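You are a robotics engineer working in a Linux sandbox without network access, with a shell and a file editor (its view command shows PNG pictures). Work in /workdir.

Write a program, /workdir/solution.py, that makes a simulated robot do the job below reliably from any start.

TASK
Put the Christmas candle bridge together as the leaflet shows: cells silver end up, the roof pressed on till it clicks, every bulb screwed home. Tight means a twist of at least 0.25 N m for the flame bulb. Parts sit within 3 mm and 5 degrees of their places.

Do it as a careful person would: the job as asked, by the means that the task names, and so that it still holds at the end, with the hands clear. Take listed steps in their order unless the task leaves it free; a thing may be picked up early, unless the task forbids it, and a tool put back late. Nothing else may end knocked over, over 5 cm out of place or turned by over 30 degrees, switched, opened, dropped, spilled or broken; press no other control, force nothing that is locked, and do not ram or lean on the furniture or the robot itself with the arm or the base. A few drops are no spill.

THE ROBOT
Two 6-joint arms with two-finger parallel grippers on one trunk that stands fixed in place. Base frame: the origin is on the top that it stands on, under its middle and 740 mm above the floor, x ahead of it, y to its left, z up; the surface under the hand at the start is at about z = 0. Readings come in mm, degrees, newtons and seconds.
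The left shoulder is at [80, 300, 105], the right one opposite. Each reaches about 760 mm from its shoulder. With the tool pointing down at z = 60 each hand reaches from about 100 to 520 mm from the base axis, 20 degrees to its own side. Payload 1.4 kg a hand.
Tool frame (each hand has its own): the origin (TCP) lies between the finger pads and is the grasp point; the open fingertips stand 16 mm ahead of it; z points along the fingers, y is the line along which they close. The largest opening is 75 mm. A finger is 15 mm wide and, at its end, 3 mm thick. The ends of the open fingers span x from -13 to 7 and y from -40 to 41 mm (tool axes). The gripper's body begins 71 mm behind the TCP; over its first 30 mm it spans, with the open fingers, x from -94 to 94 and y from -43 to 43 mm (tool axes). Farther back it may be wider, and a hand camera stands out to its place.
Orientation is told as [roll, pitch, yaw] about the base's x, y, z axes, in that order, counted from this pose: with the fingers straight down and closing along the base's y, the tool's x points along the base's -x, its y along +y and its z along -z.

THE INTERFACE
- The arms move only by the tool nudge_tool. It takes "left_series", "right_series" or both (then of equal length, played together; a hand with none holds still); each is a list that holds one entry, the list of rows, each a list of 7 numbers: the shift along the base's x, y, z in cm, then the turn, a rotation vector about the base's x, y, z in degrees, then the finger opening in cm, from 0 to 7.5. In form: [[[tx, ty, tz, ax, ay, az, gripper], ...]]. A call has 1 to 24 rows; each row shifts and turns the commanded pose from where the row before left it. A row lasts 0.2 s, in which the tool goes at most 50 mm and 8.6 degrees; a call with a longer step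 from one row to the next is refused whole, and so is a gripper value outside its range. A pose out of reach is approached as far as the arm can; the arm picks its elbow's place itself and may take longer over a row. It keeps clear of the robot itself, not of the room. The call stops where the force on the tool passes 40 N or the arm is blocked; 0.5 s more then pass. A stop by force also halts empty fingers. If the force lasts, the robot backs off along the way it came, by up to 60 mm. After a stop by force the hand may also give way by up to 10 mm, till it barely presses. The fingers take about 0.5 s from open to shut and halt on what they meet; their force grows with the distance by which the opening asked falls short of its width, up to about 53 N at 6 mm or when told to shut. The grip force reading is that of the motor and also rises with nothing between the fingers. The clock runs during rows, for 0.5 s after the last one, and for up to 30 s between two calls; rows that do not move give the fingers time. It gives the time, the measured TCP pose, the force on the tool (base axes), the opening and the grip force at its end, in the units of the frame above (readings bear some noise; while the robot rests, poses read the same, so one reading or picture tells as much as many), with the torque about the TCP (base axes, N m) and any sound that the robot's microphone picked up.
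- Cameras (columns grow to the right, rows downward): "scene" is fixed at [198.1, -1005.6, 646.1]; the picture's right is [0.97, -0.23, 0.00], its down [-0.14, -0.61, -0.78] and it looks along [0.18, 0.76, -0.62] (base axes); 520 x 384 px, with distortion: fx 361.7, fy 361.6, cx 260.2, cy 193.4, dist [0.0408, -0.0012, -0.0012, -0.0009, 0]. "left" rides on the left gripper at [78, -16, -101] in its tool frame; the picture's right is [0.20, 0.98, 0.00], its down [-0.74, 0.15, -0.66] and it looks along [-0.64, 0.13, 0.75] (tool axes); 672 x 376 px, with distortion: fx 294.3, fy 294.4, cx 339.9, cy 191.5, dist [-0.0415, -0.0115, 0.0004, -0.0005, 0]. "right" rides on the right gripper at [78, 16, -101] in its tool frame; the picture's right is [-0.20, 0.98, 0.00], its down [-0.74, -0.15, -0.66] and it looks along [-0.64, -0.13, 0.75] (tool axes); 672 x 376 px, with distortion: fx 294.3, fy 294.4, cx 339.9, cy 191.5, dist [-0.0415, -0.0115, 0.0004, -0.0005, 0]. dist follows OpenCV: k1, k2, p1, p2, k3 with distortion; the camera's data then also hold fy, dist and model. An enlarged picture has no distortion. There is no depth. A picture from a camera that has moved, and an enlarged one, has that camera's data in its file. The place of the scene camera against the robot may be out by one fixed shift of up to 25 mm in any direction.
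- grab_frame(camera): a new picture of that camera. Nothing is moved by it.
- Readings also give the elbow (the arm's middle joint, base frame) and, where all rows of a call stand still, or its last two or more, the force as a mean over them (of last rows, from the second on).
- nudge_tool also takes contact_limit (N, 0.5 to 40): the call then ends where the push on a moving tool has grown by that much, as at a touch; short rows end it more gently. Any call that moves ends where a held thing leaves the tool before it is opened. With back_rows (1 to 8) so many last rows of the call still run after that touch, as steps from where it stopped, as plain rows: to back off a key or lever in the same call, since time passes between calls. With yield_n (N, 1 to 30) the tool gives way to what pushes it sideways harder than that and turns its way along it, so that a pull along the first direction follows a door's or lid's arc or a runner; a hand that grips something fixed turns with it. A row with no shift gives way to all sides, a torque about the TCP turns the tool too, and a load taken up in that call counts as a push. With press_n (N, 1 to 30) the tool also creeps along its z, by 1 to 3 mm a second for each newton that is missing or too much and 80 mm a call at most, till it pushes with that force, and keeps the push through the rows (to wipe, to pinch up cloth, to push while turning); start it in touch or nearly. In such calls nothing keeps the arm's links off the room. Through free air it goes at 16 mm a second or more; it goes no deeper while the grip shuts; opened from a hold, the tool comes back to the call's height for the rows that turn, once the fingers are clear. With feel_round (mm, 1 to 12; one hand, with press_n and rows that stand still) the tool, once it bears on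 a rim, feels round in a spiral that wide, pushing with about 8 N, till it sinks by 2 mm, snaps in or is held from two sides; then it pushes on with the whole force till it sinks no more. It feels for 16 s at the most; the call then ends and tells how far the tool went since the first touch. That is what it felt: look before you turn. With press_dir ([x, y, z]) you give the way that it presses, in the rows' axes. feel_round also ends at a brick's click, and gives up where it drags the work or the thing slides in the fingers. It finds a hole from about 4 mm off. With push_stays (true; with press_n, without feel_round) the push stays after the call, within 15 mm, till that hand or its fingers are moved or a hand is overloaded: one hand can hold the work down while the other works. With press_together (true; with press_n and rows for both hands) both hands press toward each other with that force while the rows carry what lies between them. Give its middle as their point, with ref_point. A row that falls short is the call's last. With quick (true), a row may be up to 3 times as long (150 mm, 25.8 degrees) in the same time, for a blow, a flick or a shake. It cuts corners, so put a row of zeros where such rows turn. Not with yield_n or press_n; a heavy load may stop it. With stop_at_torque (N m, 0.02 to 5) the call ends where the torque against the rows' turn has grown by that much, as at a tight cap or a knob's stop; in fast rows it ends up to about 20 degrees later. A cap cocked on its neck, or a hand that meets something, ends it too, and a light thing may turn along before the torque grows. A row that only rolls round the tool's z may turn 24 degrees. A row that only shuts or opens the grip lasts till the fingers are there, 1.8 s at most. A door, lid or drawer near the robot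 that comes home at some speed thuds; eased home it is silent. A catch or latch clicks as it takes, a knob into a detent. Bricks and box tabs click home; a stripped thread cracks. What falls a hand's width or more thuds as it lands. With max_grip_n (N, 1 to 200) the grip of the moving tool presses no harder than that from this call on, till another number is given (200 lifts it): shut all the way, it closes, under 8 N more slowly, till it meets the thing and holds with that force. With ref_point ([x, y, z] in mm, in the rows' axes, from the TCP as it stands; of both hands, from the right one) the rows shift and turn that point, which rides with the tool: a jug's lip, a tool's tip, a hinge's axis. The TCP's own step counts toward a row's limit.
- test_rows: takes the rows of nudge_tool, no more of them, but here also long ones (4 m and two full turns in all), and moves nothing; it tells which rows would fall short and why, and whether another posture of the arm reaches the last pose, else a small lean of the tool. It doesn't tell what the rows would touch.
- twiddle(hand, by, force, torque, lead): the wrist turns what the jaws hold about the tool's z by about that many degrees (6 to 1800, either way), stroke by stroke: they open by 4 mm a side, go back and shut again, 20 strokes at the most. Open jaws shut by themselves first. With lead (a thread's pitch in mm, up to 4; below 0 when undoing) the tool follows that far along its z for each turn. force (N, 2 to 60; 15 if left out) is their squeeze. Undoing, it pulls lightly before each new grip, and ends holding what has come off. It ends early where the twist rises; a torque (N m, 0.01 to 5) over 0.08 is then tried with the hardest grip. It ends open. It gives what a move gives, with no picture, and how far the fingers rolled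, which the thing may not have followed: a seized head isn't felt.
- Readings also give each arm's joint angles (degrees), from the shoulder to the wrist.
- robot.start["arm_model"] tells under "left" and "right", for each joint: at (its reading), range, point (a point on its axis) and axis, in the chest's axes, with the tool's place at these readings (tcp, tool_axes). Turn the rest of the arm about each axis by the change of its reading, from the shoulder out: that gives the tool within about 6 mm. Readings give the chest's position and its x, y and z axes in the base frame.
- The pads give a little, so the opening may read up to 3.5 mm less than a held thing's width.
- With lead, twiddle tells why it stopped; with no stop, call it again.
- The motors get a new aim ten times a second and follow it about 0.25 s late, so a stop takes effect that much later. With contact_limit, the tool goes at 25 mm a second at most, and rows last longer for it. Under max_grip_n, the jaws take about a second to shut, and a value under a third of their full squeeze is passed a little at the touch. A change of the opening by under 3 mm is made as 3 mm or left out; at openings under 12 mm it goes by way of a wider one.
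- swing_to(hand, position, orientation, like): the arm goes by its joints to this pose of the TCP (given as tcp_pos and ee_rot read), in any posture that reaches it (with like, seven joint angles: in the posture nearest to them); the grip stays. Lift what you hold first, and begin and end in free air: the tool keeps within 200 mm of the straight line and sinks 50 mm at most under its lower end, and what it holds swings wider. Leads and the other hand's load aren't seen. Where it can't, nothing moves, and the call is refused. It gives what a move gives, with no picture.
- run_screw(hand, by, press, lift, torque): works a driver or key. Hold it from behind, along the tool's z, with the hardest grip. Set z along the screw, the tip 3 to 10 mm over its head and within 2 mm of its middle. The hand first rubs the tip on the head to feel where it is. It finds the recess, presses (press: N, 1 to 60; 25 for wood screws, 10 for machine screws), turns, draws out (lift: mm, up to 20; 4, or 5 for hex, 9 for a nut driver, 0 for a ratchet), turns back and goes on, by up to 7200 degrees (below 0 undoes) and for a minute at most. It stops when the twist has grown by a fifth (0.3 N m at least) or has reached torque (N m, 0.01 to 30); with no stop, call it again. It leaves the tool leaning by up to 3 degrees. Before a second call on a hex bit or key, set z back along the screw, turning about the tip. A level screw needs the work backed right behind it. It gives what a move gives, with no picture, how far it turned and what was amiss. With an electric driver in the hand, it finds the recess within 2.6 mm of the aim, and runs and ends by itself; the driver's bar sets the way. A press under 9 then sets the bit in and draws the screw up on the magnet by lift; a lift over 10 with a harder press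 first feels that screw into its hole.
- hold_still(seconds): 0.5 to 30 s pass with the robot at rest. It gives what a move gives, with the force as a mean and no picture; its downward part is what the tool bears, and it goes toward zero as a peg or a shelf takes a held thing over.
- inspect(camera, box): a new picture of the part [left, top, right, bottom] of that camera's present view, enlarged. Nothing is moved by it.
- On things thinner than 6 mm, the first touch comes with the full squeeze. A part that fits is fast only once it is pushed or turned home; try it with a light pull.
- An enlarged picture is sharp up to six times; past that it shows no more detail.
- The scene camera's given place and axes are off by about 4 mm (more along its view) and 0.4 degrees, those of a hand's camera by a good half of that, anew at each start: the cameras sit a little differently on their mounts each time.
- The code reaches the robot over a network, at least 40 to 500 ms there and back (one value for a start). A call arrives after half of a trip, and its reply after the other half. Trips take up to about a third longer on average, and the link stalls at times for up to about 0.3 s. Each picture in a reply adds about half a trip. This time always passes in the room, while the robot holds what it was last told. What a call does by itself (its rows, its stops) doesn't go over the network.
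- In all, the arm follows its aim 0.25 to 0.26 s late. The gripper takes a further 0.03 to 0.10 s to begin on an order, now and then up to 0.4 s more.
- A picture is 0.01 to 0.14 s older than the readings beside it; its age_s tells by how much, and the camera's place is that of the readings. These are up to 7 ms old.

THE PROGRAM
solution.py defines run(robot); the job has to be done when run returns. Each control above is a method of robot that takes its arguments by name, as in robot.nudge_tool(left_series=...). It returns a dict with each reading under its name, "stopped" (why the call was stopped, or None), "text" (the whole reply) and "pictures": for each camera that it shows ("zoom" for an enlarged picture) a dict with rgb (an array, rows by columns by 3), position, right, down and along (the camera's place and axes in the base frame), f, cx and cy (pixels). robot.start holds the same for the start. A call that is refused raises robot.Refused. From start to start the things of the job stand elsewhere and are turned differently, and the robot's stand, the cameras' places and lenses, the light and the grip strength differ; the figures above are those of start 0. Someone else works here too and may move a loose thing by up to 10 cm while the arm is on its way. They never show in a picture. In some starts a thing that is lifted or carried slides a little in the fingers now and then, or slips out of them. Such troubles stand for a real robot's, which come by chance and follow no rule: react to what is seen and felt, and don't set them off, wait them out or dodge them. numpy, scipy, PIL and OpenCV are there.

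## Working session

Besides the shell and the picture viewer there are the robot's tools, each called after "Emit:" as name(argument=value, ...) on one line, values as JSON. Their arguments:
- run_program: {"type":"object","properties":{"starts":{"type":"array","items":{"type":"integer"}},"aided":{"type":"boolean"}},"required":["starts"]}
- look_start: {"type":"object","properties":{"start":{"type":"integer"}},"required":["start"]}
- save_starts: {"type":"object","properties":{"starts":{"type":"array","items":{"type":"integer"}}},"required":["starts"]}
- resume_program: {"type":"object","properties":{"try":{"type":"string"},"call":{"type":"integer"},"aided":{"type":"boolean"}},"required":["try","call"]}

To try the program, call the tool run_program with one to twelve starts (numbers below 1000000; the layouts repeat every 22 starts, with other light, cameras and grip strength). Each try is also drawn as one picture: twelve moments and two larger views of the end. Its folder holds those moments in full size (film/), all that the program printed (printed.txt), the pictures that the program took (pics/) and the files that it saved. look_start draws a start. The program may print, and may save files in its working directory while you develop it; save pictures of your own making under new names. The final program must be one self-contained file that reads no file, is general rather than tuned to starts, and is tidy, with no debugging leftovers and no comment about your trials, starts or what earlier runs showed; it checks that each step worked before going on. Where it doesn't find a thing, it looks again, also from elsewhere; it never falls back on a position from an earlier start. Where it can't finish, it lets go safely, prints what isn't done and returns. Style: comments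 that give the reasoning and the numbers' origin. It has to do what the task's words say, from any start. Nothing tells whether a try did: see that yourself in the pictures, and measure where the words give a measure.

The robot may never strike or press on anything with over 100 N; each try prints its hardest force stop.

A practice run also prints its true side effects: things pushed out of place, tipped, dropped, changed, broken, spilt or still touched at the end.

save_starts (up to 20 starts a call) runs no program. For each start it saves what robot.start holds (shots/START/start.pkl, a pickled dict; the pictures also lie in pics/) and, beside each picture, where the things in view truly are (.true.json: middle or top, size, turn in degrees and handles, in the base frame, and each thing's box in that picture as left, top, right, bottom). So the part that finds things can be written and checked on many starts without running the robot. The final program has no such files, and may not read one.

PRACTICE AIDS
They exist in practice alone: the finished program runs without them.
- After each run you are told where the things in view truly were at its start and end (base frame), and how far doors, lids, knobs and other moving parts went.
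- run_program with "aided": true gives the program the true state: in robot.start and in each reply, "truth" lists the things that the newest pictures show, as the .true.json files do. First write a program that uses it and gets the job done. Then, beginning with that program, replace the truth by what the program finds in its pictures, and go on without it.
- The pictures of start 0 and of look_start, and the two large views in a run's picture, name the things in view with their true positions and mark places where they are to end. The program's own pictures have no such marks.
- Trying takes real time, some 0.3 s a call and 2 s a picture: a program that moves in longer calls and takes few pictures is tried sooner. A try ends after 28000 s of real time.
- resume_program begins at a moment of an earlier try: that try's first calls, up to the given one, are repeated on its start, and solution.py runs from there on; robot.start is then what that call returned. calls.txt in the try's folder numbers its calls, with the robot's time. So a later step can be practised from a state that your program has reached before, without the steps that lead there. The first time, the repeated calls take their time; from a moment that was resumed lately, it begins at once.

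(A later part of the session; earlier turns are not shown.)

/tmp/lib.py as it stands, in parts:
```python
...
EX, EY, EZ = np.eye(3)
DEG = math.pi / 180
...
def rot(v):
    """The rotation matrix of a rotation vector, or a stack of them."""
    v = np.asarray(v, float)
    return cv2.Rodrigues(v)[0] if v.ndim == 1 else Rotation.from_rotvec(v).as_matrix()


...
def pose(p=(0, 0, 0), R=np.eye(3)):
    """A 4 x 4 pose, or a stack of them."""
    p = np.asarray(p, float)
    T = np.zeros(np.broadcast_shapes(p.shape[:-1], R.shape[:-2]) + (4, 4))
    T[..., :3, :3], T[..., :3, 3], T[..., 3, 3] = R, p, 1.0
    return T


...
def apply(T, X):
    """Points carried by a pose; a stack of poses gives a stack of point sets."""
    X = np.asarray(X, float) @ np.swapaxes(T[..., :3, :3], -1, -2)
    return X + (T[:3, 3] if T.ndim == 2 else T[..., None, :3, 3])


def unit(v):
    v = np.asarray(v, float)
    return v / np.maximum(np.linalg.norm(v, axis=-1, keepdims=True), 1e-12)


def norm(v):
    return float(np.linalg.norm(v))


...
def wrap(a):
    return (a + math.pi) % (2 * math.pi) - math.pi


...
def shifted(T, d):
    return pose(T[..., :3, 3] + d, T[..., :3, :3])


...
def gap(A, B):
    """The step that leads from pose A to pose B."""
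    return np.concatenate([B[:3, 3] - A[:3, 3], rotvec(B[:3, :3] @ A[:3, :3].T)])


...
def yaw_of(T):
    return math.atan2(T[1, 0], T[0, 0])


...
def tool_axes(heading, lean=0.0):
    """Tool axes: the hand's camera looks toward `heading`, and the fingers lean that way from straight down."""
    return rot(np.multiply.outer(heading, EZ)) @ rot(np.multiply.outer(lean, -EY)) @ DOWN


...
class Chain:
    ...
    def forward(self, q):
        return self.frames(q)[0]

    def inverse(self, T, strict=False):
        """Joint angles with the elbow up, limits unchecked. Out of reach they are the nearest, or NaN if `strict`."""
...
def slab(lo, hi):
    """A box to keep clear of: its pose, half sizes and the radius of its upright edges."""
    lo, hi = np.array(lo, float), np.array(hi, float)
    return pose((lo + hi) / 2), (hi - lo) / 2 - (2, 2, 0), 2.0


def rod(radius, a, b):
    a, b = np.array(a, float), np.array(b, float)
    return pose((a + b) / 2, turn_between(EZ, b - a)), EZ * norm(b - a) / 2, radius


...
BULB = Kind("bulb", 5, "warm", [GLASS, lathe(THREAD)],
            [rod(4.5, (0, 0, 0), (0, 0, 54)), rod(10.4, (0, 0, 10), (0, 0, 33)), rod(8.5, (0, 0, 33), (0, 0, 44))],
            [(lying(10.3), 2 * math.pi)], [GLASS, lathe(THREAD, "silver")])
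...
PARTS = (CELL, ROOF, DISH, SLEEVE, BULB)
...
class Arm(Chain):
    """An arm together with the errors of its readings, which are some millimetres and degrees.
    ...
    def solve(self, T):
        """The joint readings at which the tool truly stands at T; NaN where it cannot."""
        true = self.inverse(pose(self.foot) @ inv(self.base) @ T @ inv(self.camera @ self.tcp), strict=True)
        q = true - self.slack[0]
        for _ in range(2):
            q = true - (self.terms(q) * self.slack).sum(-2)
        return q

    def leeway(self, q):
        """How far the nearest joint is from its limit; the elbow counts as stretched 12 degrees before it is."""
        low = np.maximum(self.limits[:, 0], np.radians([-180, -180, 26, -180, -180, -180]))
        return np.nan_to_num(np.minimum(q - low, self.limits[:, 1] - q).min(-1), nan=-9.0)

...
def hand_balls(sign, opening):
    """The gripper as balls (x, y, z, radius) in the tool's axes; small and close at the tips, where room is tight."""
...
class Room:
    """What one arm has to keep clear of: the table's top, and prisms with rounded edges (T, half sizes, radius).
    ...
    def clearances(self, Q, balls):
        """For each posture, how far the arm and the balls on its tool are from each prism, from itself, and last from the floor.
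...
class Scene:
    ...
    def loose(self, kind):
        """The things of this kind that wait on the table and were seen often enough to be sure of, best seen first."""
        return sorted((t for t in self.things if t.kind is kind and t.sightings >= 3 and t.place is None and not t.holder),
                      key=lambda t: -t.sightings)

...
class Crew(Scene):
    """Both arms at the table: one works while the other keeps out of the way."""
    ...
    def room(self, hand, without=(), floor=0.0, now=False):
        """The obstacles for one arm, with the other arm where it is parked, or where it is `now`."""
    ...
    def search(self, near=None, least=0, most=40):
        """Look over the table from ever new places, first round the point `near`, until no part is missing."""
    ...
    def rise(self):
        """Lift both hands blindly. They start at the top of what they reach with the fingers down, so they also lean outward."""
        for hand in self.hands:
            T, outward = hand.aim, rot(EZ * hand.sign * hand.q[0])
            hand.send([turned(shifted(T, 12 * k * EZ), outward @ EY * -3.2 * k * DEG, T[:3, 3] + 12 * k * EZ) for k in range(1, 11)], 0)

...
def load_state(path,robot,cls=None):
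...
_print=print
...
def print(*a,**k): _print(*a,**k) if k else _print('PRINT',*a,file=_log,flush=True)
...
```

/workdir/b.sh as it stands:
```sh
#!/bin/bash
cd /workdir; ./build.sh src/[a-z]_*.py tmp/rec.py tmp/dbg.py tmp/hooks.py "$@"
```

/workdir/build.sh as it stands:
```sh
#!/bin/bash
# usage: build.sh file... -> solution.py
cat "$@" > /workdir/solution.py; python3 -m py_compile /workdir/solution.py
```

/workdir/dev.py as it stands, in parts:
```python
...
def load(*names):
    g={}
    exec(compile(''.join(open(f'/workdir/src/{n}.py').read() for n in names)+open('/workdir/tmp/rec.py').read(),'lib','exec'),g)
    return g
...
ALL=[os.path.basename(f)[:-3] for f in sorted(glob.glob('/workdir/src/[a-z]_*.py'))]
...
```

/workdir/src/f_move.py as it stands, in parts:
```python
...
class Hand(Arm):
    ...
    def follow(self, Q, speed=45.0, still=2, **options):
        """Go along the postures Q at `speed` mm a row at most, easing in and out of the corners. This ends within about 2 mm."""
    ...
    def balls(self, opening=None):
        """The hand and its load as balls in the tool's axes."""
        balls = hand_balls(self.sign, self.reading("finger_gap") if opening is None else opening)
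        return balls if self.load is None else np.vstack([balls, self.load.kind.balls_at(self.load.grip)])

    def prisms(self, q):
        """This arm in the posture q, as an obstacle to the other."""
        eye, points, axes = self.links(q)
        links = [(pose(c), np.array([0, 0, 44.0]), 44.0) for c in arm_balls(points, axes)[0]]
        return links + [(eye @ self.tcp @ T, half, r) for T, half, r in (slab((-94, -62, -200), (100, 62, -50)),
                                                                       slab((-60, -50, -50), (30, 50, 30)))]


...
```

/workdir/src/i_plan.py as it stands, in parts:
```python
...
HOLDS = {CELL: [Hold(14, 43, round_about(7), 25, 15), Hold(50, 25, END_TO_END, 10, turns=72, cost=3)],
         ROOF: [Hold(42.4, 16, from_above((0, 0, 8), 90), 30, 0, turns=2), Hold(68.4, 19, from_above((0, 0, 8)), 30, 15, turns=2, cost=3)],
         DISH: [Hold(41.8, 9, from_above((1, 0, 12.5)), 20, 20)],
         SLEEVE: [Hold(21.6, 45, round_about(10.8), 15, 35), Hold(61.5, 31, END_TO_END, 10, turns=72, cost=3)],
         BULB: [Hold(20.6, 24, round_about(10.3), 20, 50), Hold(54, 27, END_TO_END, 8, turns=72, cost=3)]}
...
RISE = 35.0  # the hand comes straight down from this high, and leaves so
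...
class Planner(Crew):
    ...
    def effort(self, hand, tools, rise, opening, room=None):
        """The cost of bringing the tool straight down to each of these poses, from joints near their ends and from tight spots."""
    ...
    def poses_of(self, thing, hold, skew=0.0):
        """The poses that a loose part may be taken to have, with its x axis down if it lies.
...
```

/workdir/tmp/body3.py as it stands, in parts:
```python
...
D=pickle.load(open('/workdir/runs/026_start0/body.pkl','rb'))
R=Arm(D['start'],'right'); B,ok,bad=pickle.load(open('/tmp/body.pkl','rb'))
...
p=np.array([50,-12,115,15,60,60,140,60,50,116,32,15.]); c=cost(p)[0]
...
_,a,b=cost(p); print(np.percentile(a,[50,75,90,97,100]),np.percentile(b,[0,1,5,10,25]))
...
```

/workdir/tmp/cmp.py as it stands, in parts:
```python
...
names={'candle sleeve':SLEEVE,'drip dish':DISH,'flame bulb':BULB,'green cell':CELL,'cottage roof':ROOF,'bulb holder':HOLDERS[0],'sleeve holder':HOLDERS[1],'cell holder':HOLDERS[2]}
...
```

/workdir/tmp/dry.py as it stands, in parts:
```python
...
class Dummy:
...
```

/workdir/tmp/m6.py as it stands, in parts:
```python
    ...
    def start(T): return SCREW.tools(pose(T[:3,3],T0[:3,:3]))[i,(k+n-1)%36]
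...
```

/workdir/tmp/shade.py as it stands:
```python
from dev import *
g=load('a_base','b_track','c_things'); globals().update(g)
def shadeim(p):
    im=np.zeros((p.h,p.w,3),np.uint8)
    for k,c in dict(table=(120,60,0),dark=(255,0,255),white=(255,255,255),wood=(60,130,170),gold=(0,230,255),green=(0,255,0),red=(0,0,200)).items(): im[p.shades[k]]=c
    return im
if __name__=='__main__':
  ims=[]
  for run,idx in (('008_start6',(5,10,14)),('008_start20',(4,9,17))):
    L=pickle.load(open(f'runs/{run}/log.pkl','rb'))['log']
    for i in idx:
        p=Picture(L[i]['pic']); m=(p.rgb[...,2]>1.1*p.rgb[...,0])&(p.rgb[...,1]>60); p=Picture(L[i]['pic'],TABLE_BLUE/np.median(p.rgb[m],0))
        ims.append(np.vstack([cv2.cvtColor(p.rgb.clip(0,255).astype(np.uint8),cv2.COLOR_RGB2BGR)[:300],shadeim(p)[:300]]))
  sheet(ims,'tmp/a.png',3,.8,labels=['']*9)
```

View /workdir/tmp/a.png

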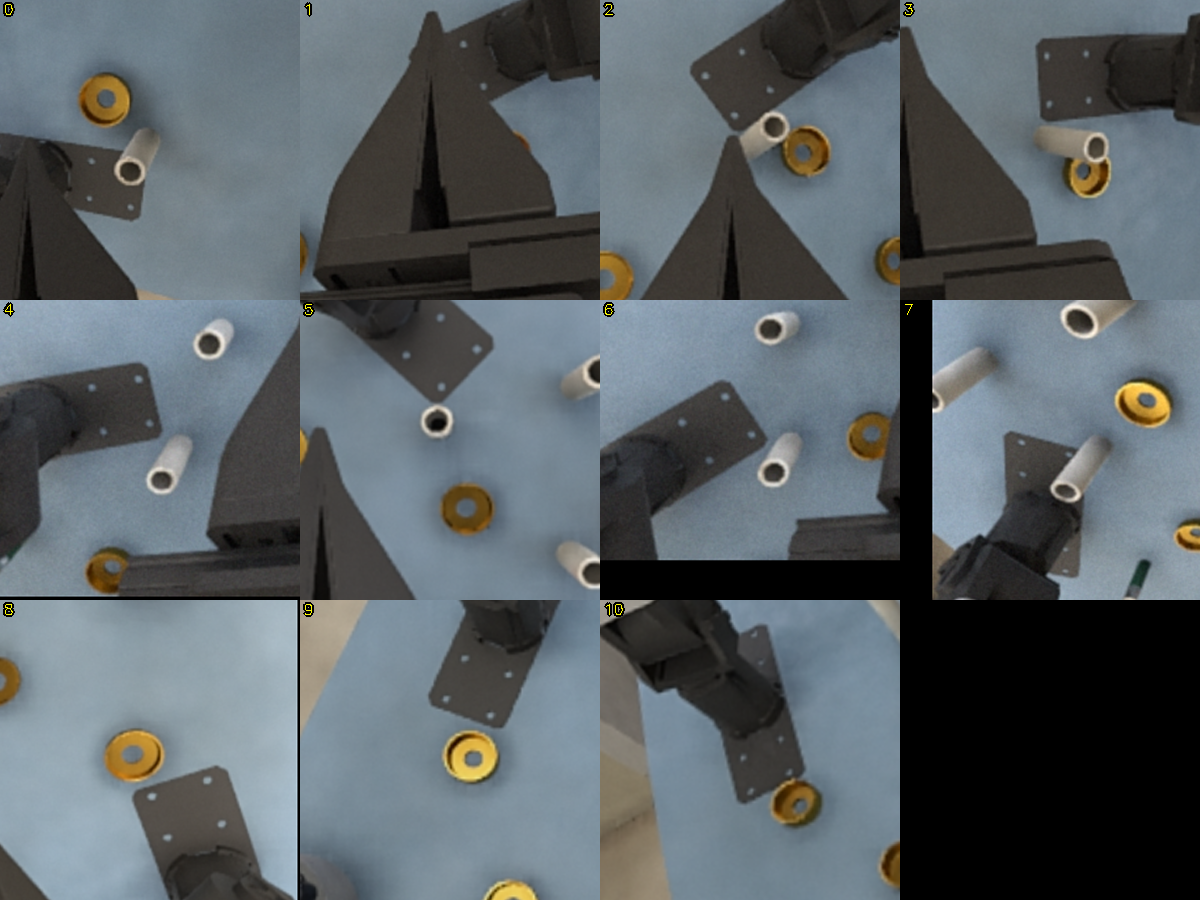

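```bash
cd /workdir; cat > tmp/feet.py <<'EOF'
from cmp import *
for d in sorted(glob.glob('runs/028_*')+glob.glob('runs/029_*'),key=lambda d:int(d.split('start')[1])):
    s=int(d.split('start')[1]); c=load_state(f'states/s{s-22}.pkl',Dummy(0),Job); D=pickle.load(open(d+'/log.pkl','rb')); P=[]
    for (n,x),t in D['truth'].items():
        if n in names and names[n] in PARTS:
            k=names[n]; m=sorted([(norm(apply(u.T,k.centre)-x),u) for u in c.things if u.kind is k],key=lambda a:a[0])
            if m[0][0]<45: P.append((np.array(x),apply(m[0][1].T,k.centre)))
    A=np.array([p[0] for p in P]); B=np.array([p[1] for p in P]); R=Rotation.align_vectors((A-A.mean(0))*(1,1,0),(B-B.mean(0))*(1,1,0))[0].as_matrix(); R=rot(EZ*yaw_of(R))
    f=lambda X:(X-B.mean(0)*(1,1,0))@R.T+A.mean(0)*(1,1,0)
    print(s-22,D['start']['chest position'],[(h.foot.tolist(),h.base[:3,3].round().tolist(),f(h.base[:3,3]).round().tolist()) for h in c.hands])
EOF
./py tmp/feet.py | tr -d ' ' | sed 's/\.0//g'; cat tmp/body3.py | head -30
```

```text
0[0.2,0.2,104.9][([60,300,105],[41,306,106],[46,305,106]),([60,-300,105],[66,-301,102],[65,-302,102])]
1[-0.2,-0.1,105.1][([60,300,105],[61,301,106],[55,299,106]),([60,-300,105],[61,-300,104],[61,-301,104])]
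2[-0.1,0,105][([60,300,105],[57,303,102],[65,300,102]),([60,-300,105],[64,-302,102],[67,-306,102])]
3[-0.1,-0,105.2][([60,300,105],[49,299,104],[43,299,104]),([60,-300,105],[71,-302,104],[61,-303,104])]
4[0.1,-0.1,104.9][([60,300,105],[63,298,103],[71,298,103]),([60,-300,105],[58,-299,104],[64,-298,104])]
5[-0,0,105][([60,300,105],[54,304,105],[46,304,105]),([60,-300,105],[66,-301,100],[69,-301,100])]
6[0,0.1,105.1][([60,300,105],[50,302,102],[57,295,102]),([60,-300,105],[74,-298,99],[81,-304,99])]
7[0,0,105][([60,300,105],[62,301,102],[77,302,102]),([60,-300,105],[59,-300,102],[68,-299,102])]
8[0.1,-0.2,104.9][([60,300,105],[54,299,102],[49,294,102]),([60,-300,105],[65,-298,101],[57,-302,101])]
9[0,0,105][([60,300,105],[65,301,101],[70,300,101]),([60,-300,105],[54,-300,104],[52,-301,104])]
10[-0,-0.1,105][([60,300,105],[67,301,103],[68,302,103]),([60,-300,105],[55,-299,103],[62,-298,103])]
11[-0.1,0.1,105.1][([60,300,105],[63,302,101],[72,302,101]),([60,-300,105],[60,-300,100],[70,-301,100])]
12[-0,-0,105][([60,300,105],[58,301,103],[61,300,103]),([60,-300,105],[64,-303,105],[64,-304,105])]
13[-0.1,-0,105.2][([60,300,105],[65,298,103],[58,301,103]),([60,-300,105],[54,-301,104],[56,-298,104])]
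14[0.2,-0,105][([60,300,105],[57,297,101],[67,296,101]),([60,-300,105],[63,-299,99],[72,-300,99])]
15[0,-0,104.9][([60,300,105],[60,299,105],[56,300,105]),([60,-300,105],[60,-299,102],[60,-298,102])]
16[-0,0,105.1][([60,300,105],[71,301,104],[70,299,104]),([60,-300,105],[50,-300,104],[49,-303,104])]
17[-0.1,0.3,104.9][([60,300,105],[60,299,104],[66,298,104]),([60,-300,105],[63,-300,104],[61,-301,104])]
18[-0.1,0.1,105.2][([60,300,105],[65,301,105],[56,301,105]),([60,-300,105],[54,-302,101],[46,-302,101])]
19[0,-0,105][([60,300,105],[55,299,104],[56,300,104]),([60,-300,105],[65,-299,100],[66,-299,100])]
20[-0,0.2,105][([60,300,105],[63,301,103],[71,299,103]),([60,-300,105],[61,-302,103],[62,-303,103])]
21[0,-0.1,105][([60,300,105],[54,297,107],[34,300,107]),([60,-300,105],[65,-298,104],[58,-295,104])]
from dev import *
g=load(*ALL); globals().update({k:v for k,v in g.items() if k[0]!='_'})
D=pickle.load(open('/workdir/runs/026_start0/body.pkl','rb'))
R=Arm(D['start'],'right'); B,ok,bad=pickle.load(open('/tmp/body.pkl','rb'))
from scipy.optimize import minimize
balls=hand_balls(R.sign,40)
ok=ok[::1]
def pts(Q):
    eye,p,a=R.links(Q); X=apply(eye@R.tcp,balls[:,:3]); r=balls[:,3]+np.clip((-balls[:,2]-20)/15,0,5); l,t=arm_balls(p,a)
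    return np.concatenate([X,l],1),np.r_[r,t],l,t
Xb,r,lb,t=pts(B); Xo,_,lo,_=pts(ok)
nb=len(balls)
# free space: top views of where ok balls went, at a few heights
im=[]
for z in (10,30,60,100,140,200):
    m=np.zeros((900,500),np.uint8)
    Y=Xo[:,:nb].reshape(-1,3); rr=np.tile(r[:nb],len(Xo)); s=np.abs(Y[:,2]-z)<rr
    for (x,y,zz),q in zip(Y[s][::2],rr[s][::2]): cv2.circle(m,(int(x+200),int(450-y)),int(math.sqrt(q*q-(zz-z)**2)),255,-1)
    m=cv2.cvtColor(m,cv2.COLOR_GRAY2BGR)
    for fy in (-300,300): cv2.circle(m,(260,450-fy),50,(0,0,255),1); cv2.rectangle(m,(220,450-fy-106),(300,450-fy+106),(0,255,0),1)
    cv2.circle(m,(188,450),58,(0,0,255),1); cv2.putText(m,str(z),(10,30),0,1,(0,255,255),2)
    im.append(m)
cv2.imwrite('/tmp/sheet.png',cv2.resize(np.hstack(im),None,fx=.55,fy=.55,interpolation=cv2.INTER_AREA))
def dist(X,pr): return Room(R,pr).distances(X,r,60)
own=lambda X,l:(np.linalg.norm(X[:,:nb:2,None]-l[:,None,:4],axis=-1)-r[:nb:2,None]-t[:4]).min((1,2))
ob,oo=own(Xb,lb),own(Xo,lo)
def model(p):
    out=[rod(p[0],(p[1],0,0),(p[1],0,p[2])),rod(p[3],(22,0,60),(-175,0,600))]
    for y in (-300,300):
        f=np.array([p[4],y,0]); out+=[rod(p[5],f,f+p[6]*EZ),slab((p[7]-p[8],y-p[9],0),(p[7]+p[8],y+p[9],p[10]))]
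```

```bash
cd /workdir; cat tmp/body.py; cat tmp/body2.py; sed -n 30,60p tmp/body3.py; ./py - <<'EOF'
import pickle
D=pickle.load(open('/workdir/runs/026_start0/body.pkl','rb')); print(len(D['out'])); print(D['out'][3][1][:900])
EOF
```

```text
def run(robot):
    c=Crew(robot); c.rise(); L,R=c.hands
    L.follow(np.radians([[-75,0,80,80,90,0]])); R.follow(np.radians([[0,0,80,80,90,0]]))
    c.site=on_table(400,0); out=[]; rng=np.random.default_rng(1)
    fixed=[rod(58, (-12, 0, 0), (-12, 0, 115)), rod(30, (22, 0, 60), (-175, 0, 600))]
    for a in c.hands:
        foot=a.base[:3,3]*(1,1,0); fixed+=[rod(50, foot, foot + 140 * EZ), slab(foot - (40, 106, 0), foot + (40, 106, 22))]
    room=Room(R,fixed+L.prisms(L.q),-500); balls=R.balls(75)
    q0=R.inverse(R.aim)
    while len(out)<700:
        T=pose(rng.uniform((-120,-480,10),(260,300,150)),tool_axes(rng.uniform(-3.14,3.14),rng.uniform(-45,75)*DEG))
        q=R.inverse(T,True)
        if not R.leeway(q)>3*DEG: continue
        up=R.inverse(shifted(T,rng.uniform(60,250)*EZ+rng.normal(size=3)*(60,60,0)),True)
        mid=up if R.leeway(up)>3*DEG and rng.random()<.7 else (q0+q)/2
        A=np.linspace(q0,mid,9)[1:]; B=np.linspace(mid,q,80)
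        cl=lambda Q:np.delete(room.clearances(Q,balls),-2,1).min(1)
        if cl(A).min()<25: continue
        k=cl(B)
        if k.min()>12: continue
        i=np.argmax(k<28); j=np.argmax(k<-25) if (k<-25).any() else 79
        Q=np.vstack([A,B[np.linspace(max(i-6,0),j,16).round().astype(int)]])
        P=[R.aim]+list(R.forward(Q)); rows=[[*(gap(a,b)[:3]/10),*np.degrees(gap(a,b)[3:]),4.0] for a,b in zip(P,P[1:])]
        try: r=robot.test_rows(right_series=[rows])
        except robot.Refused as e: continue
        out.append((Q,r['text']))
    pickle.dump(dict(out=out,L=L.q,start={k:v for k,v in robot.start.items()}),open('body.pkl','wb')); print(out[0][1][:600])
from dev import *
import collections
g=load(*ALL); globals().update({k:v for k,v in g.items() if k[0]!='_'})
D=pickle.load(open('/workdir/runs/026_start0/body.pkl','rb'))
R=Arm(D['start'],'right'); L=Arm(D['start'],'left')
print(collections.Counter(w for Q,t in D['out'] for w in re.findall(r'row \d+: ([^;]*);',t)))
for Q,t in D['out'][1:4]: print(t[:250])
bad=[];ok=[]
for Q,t in D['out']:
    m=re.search(r'row (\d+): ([^;]*); short by ([\d.]+)',t)
    k=int(m[1])-1 if m else 24
    ok+=list(Q[8:k])
    if m and 'body' in m[2] and k>=8: bad.append((Q[k],Q[k-1],float(m[3])))
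ok=np.array(ok); B=np.array([b[0] for b in bad]); print(len(ok),len(B),np.percentile([b[2] for b in bad],[10,50,90]))
fixed=[rod(58, (-12, 0, 0), (-12, 0, 115)), rod(30, (22, 0, 60), (-175, 0, 600))]
for a in (L,R):
    foot=a.base[:3,3]*(1,1,0); fixed+=[rod(50, foot, foot + 140 * EZ), slab(foot - (40, 106, 0), foot + (40, 106, 22))]
names='trunk mast Lfoot Lslab Rfoot Rslab own'.split()
room=Room(R,fixed,-500); balls=hand_balls(R.sign,75)
Cb,Co=room.clearances(B,balls)[:,:7],room.clearances(ok,balls)[:,:7]
for k,n in enumerate(names):
    s=Cb.argmin(1)==k
    print(n,s.sum(),'bad',np.percentile(Cb[s,k],[5,25,50,75,95,100]).round() if s.any() else '', 'ok min',np.percentile(Co[:,k],[0,.2,1]).round())
pickle.dump((B,ok,bad),open('/tmp/body.pkl','wb'))
print(R.foot)
        f=np.array([p[4],y,0]); out+=[rod(p[5],f,f+p[6]*EZ),slab((p[7]-p[8],y-p[9],0),(p[7]+p[8],y+p[9],p[10]))]
    return out
near=np.minimum(dist(Xo,model([58,-12,115,30,60,50,140,60,40,106,22])).min(1),oo)<40; Xo,oo=Xo[near][::2],oo[near][::2]; print(len(Xo))
def cost(p):
    a=np.minimum(dist(Xb,model(p)).min(1),ob-p[11]); b=np.minimum(dist(Xo,model(p)).min(1),oo-p[11])
    return np.clip(a,0,25).sum()*3+np.clip(-b,0,25).sum(),a,b
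p=np.array([50,-12,115,15,60,60,140,60,50,116,32,15.]); c=cost(p)[0]
for st in (12,6,6,3):
    for k in range(len(p)):
        for s in (st,-st):
            while True:
                q=p.copy(); q[k]+=s; d=cost(q)[0]
                if d<c-1e-6: p,c=q,d
                else: break
    print(p,c)
_,a,b=cost(p); print(np.percentile(a,[50,75,90,97,100]),np.percentile(b,[0,1,5,10,25]))
for k in np.argsort(-a)[:12]: print(a[k].round(),np.degrees(B[k]).round(),R.forward(B[k])[:3,3].round(),dist(Xb[k:k+1],model(p))[0].round(),ob[k].round())
700
right hand would fall short: row 22, 23, 24 (row 22: the arm would meet the other arm; short by 9.0 mm and 1.0 degrees; no clear posture reaches the last pose from here; it does with the tool turned by [-2.0, 10.0, 11.0] degrees about the base axes)
```

```bash
cd /workdir; cat > tmp/far.py <<'EOF'
from rs import *
c=load_state('states/s20.pkl',Dummy(0),Job); h=c.hands[1]
# reach on a bare table by lean
for lean in range(20,66,5):
    best=None
    for r in range(500,800,5):
        T=pose(h.foot*(1,1,0)+r*np.array([.94,-.34,0])+10*EZ,tool_axes(-.35,lean*DEG))
        Q=h.solve(shifted(T,np.array([0,35.])[:,None]*EZ))
        if h.leeway(Q).min()>2.5*DEG: best=(r,np.degrees(Q[0]).round().tolist(),Room(h,[]).clearances(Q[:1],hand_balls(1,33)).round().tolist())
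    print(lean,best)
for t in c.loose(BULB):
    X=apply(t.T,BULB.centre); d=X-h.foot; print(X.round(),'r',norm(d[:2]).__round__(),'axis vs radial',round(wrap(math.atan2(t.T[1,2],t.T[0,2])-math.atan2(d[1],d[0]))/DEG))
    for hold in HOLDS[BULB]:
      for skew in (0,12,22,32):
        P=c.poses_of(t,hold,skew*DEG)
        if len(P):
            tools=hold.tools(P); a=c.effort(h,tools,RISE,hold.width+12); b=c.effort(h,tools,RISE,hold.width+12,c.room(h,[t])); print('  ',hold.width,skew,a.min().round(1),b.min().round(1),end='')
    print()
EOF
./py tmp/far.py
```

```text
20 (540, [-20.0, 59.0, 43.0, 58.0, 92.0, -3.0], [[151.0, 127.0, -7.0]])
25 (560, [-20.0, 59.0, 44.0, 52.0, 92.0, -3.0], [[169.0, 128.0, -7.0]])
30 (585, [-20.0, 61.0, 42.0, 47.0, 92.0, -3.0], [[175.0, 124.0, -7.0]])
35 (605, [-20.0, 61.0, 43.0, 41.0, 92.0, -3.0], [[181.0, 124.0, -7.0]])
40 (625, [-20.0, 62.0, 45.0, 34.0, 92.0, -3.0], [[187.0, 122.0, -6.0]])
45 (650, [-20.0, 65.0, 41.0, 30.0, 92.0, -3.0], [[190.0, 116.0, -6.0]])
50 (670, [-20.0, 67.0, 40.0, 23.0, 92.0, -3.0], [[194.0, 112.0, -8.0]])
55 (690, [-20.0, 69.0, 38.0, 17.0, 92.0, -3.0], [[197.0, 107.0, -20.0]])
60 (705, [-20.0, 70.0, 40.0, 10.0, 92.0, -3.0], [[201.0, 105.0, -32.0]])
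65 (720, [-20.0, 72.0, 40.0, 3.0, 92.0, -3.0], [[203.0, 95.0, -43.0]])
[ 539. -400.   11.] r 489 axis vs radial 160
   20.6 0 0.0 0.0   20.6 12 0.0 0.0   20.6 22 0.0 0.0   20.6 32 0.0 0.0   54 0 0.0 inf
[ 703. -590.   10.] r 705 axis vs radial -136
   20.6 0 inf inf   20.6 12 inf inf   20.6 22 inf inf   20.6 32 inf inf   54 0 inf inf
[ 725. -392.   11.] r 671 axis vs radial 161
   20.6 0 inf inf   20.6 12 2.7 inf   20.6 22 1.9 inf   20.6 32 inf inf   54 0 inf inf
[ 354. -333.   10.] r 296 axis vs radial -54
   20.6 0 0.0 0.0   20.6 12 0.0 0.0   20.6 22 0.0 0.0   20.6 32 0.0 0.0   54 0 0.0 inf
[ 638. -354.   10.] r 580 axis vs radial 139
   20.6 0 0.0 inf   20.6 12 0.0 inf   20.6 22 0.0 inf   20.6 32 0.0 inf   54 0 0.0 inf
```

```bash
cd /workdir; cat > tmp/body5.py <<'EOF'

def run(robot):
    c=Crew(robot); c.rise(); L,R=c.hands
    L.follow(np.radians([[-75,0,80,80,90,0]])); R.follow(np.radians([[15,0,80,80,90,0]]))
    out=[]; rng=np.random.default_rng(2)
    fixed=[rod(58, (-12, 0, 0), (-12, 0, 115)), rod(30, (22, 0, 60), (-175, 0, 600))]
    for a in c.hands:
        foot=a.foot*(1,1,0); fixed+=[rod(72, foot, foot + 134 * EZ), slab(foot - (52, 128, 0), foot + (52, 128, 56))]
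    room=Room(R,fixed+L.prisms(L.q),-500)
    q0=R.inverse(R.aim)
    while len(out)<800:
        op=rng.choice([20,34,54]); balls=hand_balls(1,op); side=rng.choice([1,1,-1])
        X=np.array([60,300*side,0])+rng.uniform((-30,-140,8),(80,140,60))
        if abs(X[1])>330 and side>0: continue
        T=pose(X,tool_axes(rng.uniform(-3.14,3.14),rng.uniform(-35,50)*DEG))
        q=R.inverse(T,True)
        if not R.leeway(q)>3*DEG: continue
        d=unit(np.r_[rng.normal(size=2),abs(rng.normal())*(rng.random()<.6)]); s=np.arange(110,-1,-2.2)
        B=R.inverse(np.array([shifted(T,d*k) for k in s]),True)
        if not R.leeway(B).min()>2*DEG: continue
        cl=lambda Q,b=balls:np.delete(room.clearances(Q,b),-2,1).min(1)
        k=cl(B)
        if k[0]<10 or k.min()>-10: continue
        i=np.argmax(k<9); B=B[i:i+19]
        if cl(B,balls[balls[:,2]<-60]).min()<0 and rng.random()<.85: continue
        up=R.inverse(shifted(R.forward(B[0]),70*EZ+30*d),True)
        if not R.leeway(up)>2*DEG: continue
        A=np.vstack([np.linspace(q0,up,5)[1:],(up+B[0])/2])
        if cl(np.vstack([np.linspace(q0,up,12),np.linspace(up,B[0],6)[:-1]])).min()<8: continue
        Q=np.vstack([A,B]); P=[R.aim]+list(R.forward(Q)); rows=[[*(gap(a,b)[:3]/10),*np.degrees(gap(a,b)[3:]),op/10] for a,b in zip(P,P[1:])]
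        try: r=robot.test_rows(right_series=[rows])
        except robot.Refused as e: continue
        out.append((Q,r['text'],op))
    pickle.dump(dict(out=out,L=L.q,start={k:v for k,v in robot.start.items()}),open('body.pkl','wb')); _print(out[0][1][:300])
EOF
./b.sh tmp/body5.py
```

```text
(no output)
```

Emit:
run_program(starts=[0], aided=true)

```text
start 0: the program ran to its end; ended at 226 s after 804 calls; force stops 0; side effects: none; picture: runs/030_start0/film.png
truly, at the start (base frame, mm): drip dish middle [259.0, 197.0, 6.0], turned 6.0 degrees; candle sleeve middle [231.0, 22.0, 31.0], turned -140.0 degrees; drip dish middle [602.0, 72.0, 6.0], turned -150.0 degrees; candle sleeve middle [349.0, 116.0, 31.0], turned 28.0 degrees; drip dish middle [277.0, 119.0, 6.0], turned -6.0 degrees; candle sleeve middle [289.0, 69.0, 31.0], turned 10.0 degrees; drip dish middle [178.0, -178.0, 6.0], turned 67.0 degrees; candle sleeve middle [210.0, 101.0, 31.0], turned 149.0 degrees; drip dish middle [484.0, -174.0, 6.0], turned -148.0 degrees; candle sleeve middle [218.0, -77.0, 31.0], turned -45.0 degrees; green cell middle [472.0, -322.0, 25.0], turned 45.0 degrees; green cell middle [200.0, -475.0, 25.0], turned -53.0 degrees; flame bulb middle [349.0, -586.0, 10.0], turned 82.0 degrees; flame bulb middle [312.0, -457.0, 10.0], turned -82.0 degrees; flame bulb middle [171.0, -389.0, 10.0], turned -153.0 degrees; flame bulb middle [220.0, -535.0, 10.0], turned -28.0 degrees
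truly, at the end (base frame, mm): drip dish middle [259.0, 197.0, 6.0], turned 6.0 degrees; candle sleeve middle [231.0, 22.0, 31.0], turned -140.0 degrees; drip dish middle [602.0, 72.0, 6.0], turned -150.0 degrees; candle sleeve middle [349.0, 116.0, 31.0], turned 28.0 degrees; drip dish middle [277.0, 119.0, 6.0], turned -6.0 degrees; candle sleeve middle [289.0, 69.0, 31.0], turned 10.0 degrees; drip dish middle [178.0, -178.0, 6.0], turned 67.0 degrees; candle sleeve middle [210.0, 101.0, 31.0], turned 149.0 degrees; drip dish middle [484.0, -174.0, 6.0], turned -148.0 degrees; candle sleeve middle [218.0, -77.0, 31.0], turned -45.0 degrees; green cell middle [472.0, -322.0, 25.0], turned 45.0 degrees; green cell middle [200.0, -475.0, 25.0], turned -53.0 degrees; flame bulb middle [349.0, -586.0, 10.0], turned 82.0 degrees; flame bulb middle [312.0, -457.0, 10.0], turned -82.0 degrees; flame bulb middle [171.0, -389.0, 10.0], turned -153.0 degrees; flame bulb middle [220.0, -535.0, 10.0], turned -28.0 degrees
right hand would fall short: row 17, 18, 19, 20, 21, 22 (row 17: the arm would meet the robot's body; short by 4.0 mm and 0.0 degrees; no clear posture reaches the last pose from here; it does with the tool turned by [4.0, 13.0, 5.0] degrees about the base axes)
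```

```bash
cd /workdir; cat > tmp/body6.py <<'EOF'
from dev import *
import collections
g=load(*ALL); globals().update({k:v for k,v in g.items() if k[0]!='_'})
D=pickle.load(open('/workdir/runs/030_start0/body.pkl','rb'))
R=Arm(D['start'],'right')
print(collections.Counter(w for Q,t,o in D['out'] for w in re.findall(r'row \d+: ([^;]*);',t)))
S=[]  # boundary samples / ok samples
for Q,t,op in D['out']:
    m=re.search(r'row (\d+): ([^;]*); short by ([\d.]+)',t)
    k=int(m[1])-1 if m else len(Q)
    if k<6: continue
    if m and 'body' in m[2]: S.append((Q[k],op,1)); S.append((Q[k-1],op,0))
    elif not m: S.append((Q[-1],op,0))
bad=np.array([s[2] for s in S])>0; print(len(S),bad.sum())
T=R.forward(np.array([s[0] for s in S])); OP=np.array([s[1] for s in S])
B=np.array([hand_balls(1,o) for o in OP]); X=np.einsum('nij,nkj->nki',T[:,:3,:3],B[...,:3])+T[:,None,:3,3]; r=B[...,3]+np.clip((-B[...,2]-20)/15,0,5)
X[...,0]-=60; X[...,1]-=300*np.sign(T[:,1,3])[:,None]
def prism(X,half,rad,zc):
    o=np.abs(X-(0,0,zc))-half; side=np.hypot(np.maximum(o[...,0],0),np.maximum(o[...,1],0))-rad; e=o[...,2]
    return np.hypot(np.maximum(side,0),np.maximum(e,0))+np.minimum(np.maximum(side,e),0)
def model(p):
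    a=np.linalg.norm(np.maximum(np.abs(X-(p[8],0,0))-np.abs(p[:3]),0),axis=-1)-p[3]
    b=np.linalg.norm(np.maximum(np.abs(X-(p[9],0,0))-np.abs(p[4:7]),0),axis=-1)-p[7]
    return (np.minimum(a,b)-r).min(1)
def cost(p):
    d=model(p); return np.clip(d[bad],0,12).sum()+np.clip(-d[~bad],0,12).sum()
for p in ([0,76,4,52,0,0,80,62,0,0],[36,100,30,18,20,20,100,40,0,0]):
    p=np.array(p,float); c=cost(p); rng=np.random.default_rng(0)
    for it in range(2500):
        q=p+rng.normal(size=10)*(rng.random(10)<.3)*rng.choice([1,3,6]); 
        if rng.random()<.3: k=rng.choice([0,4]); s=rng.normal()*4; q=p.copy(); q[k:k+3]=np.abs(q[k:k+3])+s; q[k+3]-=s
        d=cost(q)
        if d<c: p,c=q,d
    d=model(p); print(p.round(),c,np.percentile(d[bad],[5,25,50,75,95]).round(1),np.percentile(d[~bad],[5,25,50,75,95]).round(1))
pickle.dump((T,OP,bad),open('/tmp/b6.pkl','wb'))
EOF
./py tmp/body6.py
```

```text
Counter({"the arm would meet the robot's body": 672, 'the arm would meet the other arm': 3})
1381 628
[13. 84. 10. 55.  1.  0. 93. 62. -3. 10.] 4425.883679015409 [-19.8  -7.4  -1.    4.5  10.2] [-22.5  -7.5  -0.6   5.4  11.8]
[ 55. 132.  58.  -4.  26.  12. 114.  33.  -5.  12.] 2266.982005987582 [-7.9 -3.5  0.   2.   6.2] [-7.9 -3.   0.2  2.5  7.8]
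```

```bash
cd /workdir; cat > tmp/body7.py <<'EOF'
from dev import *
g=load(*ALL); globals().update({k:v for k,v in g.items() if k[0]!='_'})
T,OP,bad=pickle.load(open('/tmp/b6.pkl','rb'))
def run(B,name):
    X=np.einsum('nij,nkj->nki',T[:,:3,:3],B[...,:3])+T[:,None,:3,3]; r=B[...,3]+np.clip((-B[...,2]-20)/15,0,5)
    X[...,0]-=60; X[...,1]-=300*np.sign(T[:,1,3])[:,None]; X=X.astype(np.float32)
    def box(c,h,rad):
        o=np.abs(X-np.float32([c,0,0]))-np.abs(h).astype(np.float32); return np.linalg.norm(np.maximum(o,0),axis=-1)+np.minimum(o.max(-1),0)-rad
    def model(p): return (np.minimum(box(p[8],p[:3],p[3]),box(p[9],p[4:7],p[7]))-r).min(1)
    def cost(p):
        d=model(p); return np.clip(d[bad],0,12).sum()+np.clip(-d[~bad],0,12).sum()
    p=np.array([36,110,36,12,26,12,114,33,0,12],float); c=cost(p); rng=np.random.default_rng(0)
    for it in range(900):
        q=p+rng.normal(size=10)*(rng.random(10)<.3)*rng.choice([1,3,6]); 
        if rng.random()<.3: k=rng.choice([0,4]); s=rng.normal()*4; q=p.copy(); q[k:k+3]=np.abs(q[k:k+3])+s; q[k+3]-=s
        d=cost(q)
        if d<c: p,c=q,d
    d=model(p); print(name,p.round(),round(c),np.percentile(d[bad],[5,25,50,75,95]).round(1),[np.median(d[bad&(OP==o)]).round(1) for o in (20,34,54)],flush=True)
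for o in (None,0,75): run(np.array([hand_balls(1,a if o is None else o) for a in OP]),o)
EOF
time ./py tmp/body7.py
```

```text
None [ 90. 181. 115. -58.  45.  33. 122.  16.  -0.   8.] 3043 [-10.   -4.   -0.2   3.8  10.8] [np.float64(3.2), np.float64(0.1), np.float64(-2.8)]
0 [ 41. 127.  46.  14.  57.  48. 139.  -0.  -1.  14.] 3837 [-18.1  -6.   -1.8   2.5   8.2] [np.float64(-1.8), np.float64(-1.3), np.float64(-2.2)]
75 [15. 88. 44. 21.  0.  2. 94. 60.  0.  1.] 1663 [-8.  -2.7 -0.6  1.9  6.1] [np.float64(-1.3), np.float64(-0.5), np.float64(0.1)]
real	0m47.708s
user	0m47.651s
sys	0m0.036s
```

```bash
cd /workdir; cat > tmp/body8.py <<'EOF'
from dev import *
g=load(*ALL); globals().update({k:v for k,v in g.items() if k[0]!='_'})
T,OP,bad=pickle.load(open('/tmp/b6.pkl','rb'))
B0,ok0,bad0=pickle.load(open('/tmp/body.pkl','rb'))
B=hand_balls(1,75)
X=apply(T,B[:,:3]); r=B[:,3]+np.clip((-B[:,2]-20)/15,0,5)
X[...,0]-=60; X[...,1]-=300*np.sign(T[:,1,3])[:,None]; X=X.astype(np.float32)
def prism(c,h,rad):
    o=np.abs(X-np.float32([c,0,0]))-np.abs(h).astype(np.float32); side=np.hypot(np.maximum(o[...,0],0),np.maximum(o[...,1],0))-rad; e=o[...,2]
    return np.hypot(np.maximum(side,0),np.maximum(e,0))+np.minimum(np.maximum(side,e),0)
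def both(p): return (prism(0,p[:3],p[3])-r),(prism(0,np.array([0,0,p[4]]),p[5])-r)
def model(p): return np.minimum(*both(p)).min(1)
def cost(p):
    d=model(p); return np.clip(d[bad],0,12).sum()+np.clip(-d[~bad],0,12).sum()
p=np.array([16,89,60,20,140,60],float); c=cost(p); rng=np.random.default_rng(0)
for it in range(900):
    q=p+rng.normal(size=6)*(rng.random(6)<.4)*rng.choice([1,3,6])
    if rng.random()<.3: s=rng.normal()*4; q=p.copy(); q[:2]=np.abs(q[:2])+s; q[3]-=s
    d=cost(q)
    if d<c: p,c=q,d
d=model(p); print(p.round(),round(c),np.percentile(d[bad],[5,25,50,75,95]).round(1))
a,b=both(p); which=(a.min(1)>b.min(1)); ball=np.minimum(a,b).argmin(1)
for w in (0,1):
    for lo,hi in ((5,20),(-15,5),(-40,-15),(-65,-40),(-100,-65),(-200,-100)):
        s=bad&(which==w)&(B[ball,2]>=lo)&(B[ball,2]<hi)
        if s.sum()>3: print(w,lo,hi,s.sum(),np.percentile(d[s],[10,50,90]).round(1))
EOF
time ./py tmp/body8.py
```

```text
[  3.  71.  57.  38. 142.  45.] 1270 [-5.3 -2.1 -0.5  1.  11.3]
0 5 20 154 [-5.3 -0.5  1.8]
0 -15 5 112 [-2.3  0.2  1.9]
0 -40 -15 182 [-3.4 -0.6  1.7]
0 -65 -40 119 [-4.7 -1.5  1.2]
1 -65 -40 27 [-6.  11.5 21.7]
1 -200 -100 28 [-2.1  6.1 14.3]
real	0m7.404s
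user	0m6.217s
sys	0m1.170s
```

```bash
cd /workdir; grep -n "^def slab" -A8 src/b_track.py; grep -n "^def rod" -A8 src/b_track.py; grep -n "Room(" src/*.py tmp/hooks.py; cat tmp/ed.py; mkdir -p old/v028; cp src/* old/v028/
```

```text
44:def slab(lo, hi):
45-    """A box to keep clear of: its pose, half sizes and the radius of its upright edges."""
46-    lo, hi = np.array(lo, float), np.array(hi, float)
47-    return pose((lo + hi) / 2), (hi - lo) / 2 - (2, 2, 0), 2.0
48-
49-
50-def rod(radius, a, b):
51-    a, b = np.array(a, float), np.array(b, float)
52-    return pose((a + b) / 2, turn_between(EZ, b - a)), EZ * norm(b - a) / 2, radius
50:def rod(radius, a, b):
51-    a, b = np.array(a, float), np.array(b, float)
52-    return pose((a + b) / 2, turn_between(EZ, b - a)), EZ * norm(b - a) / 2, radius
53-
54-
55-def ring(radius, z, n):
56-    a = np.arange(n) * 2 * math.pi / n
57-    return np.c_[radius * np.cos(a), radius * np.sin(a), np.full(n, float(z))]
58-
src/h_crew.py:37:        return Room(hand, fixed, floor)
src/i_plan.py:83:            clear = (room or Room(hand, [])).clearances(checked.reshape(-1, 6), hand_balls(hand.sign, opening))
src/i_plan.py:117:                and Room(None, [(t.T @ T, half, r) for T, half, r in kind.prisms]).distances(X, balls[:, 3]).min() < -2.5]
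def sub(f,a,b,n=1):
    p=f'/workdir/src/{f}.py' if '/' not in f else f'/workdir/{f}'; s=open(p).read()
    assert s.count(a)>=1,(f,a); assert n==0 or s.count(a)==n,(f,a,s.count(a)); open(p,'w').write(s.replace(a,b))
```

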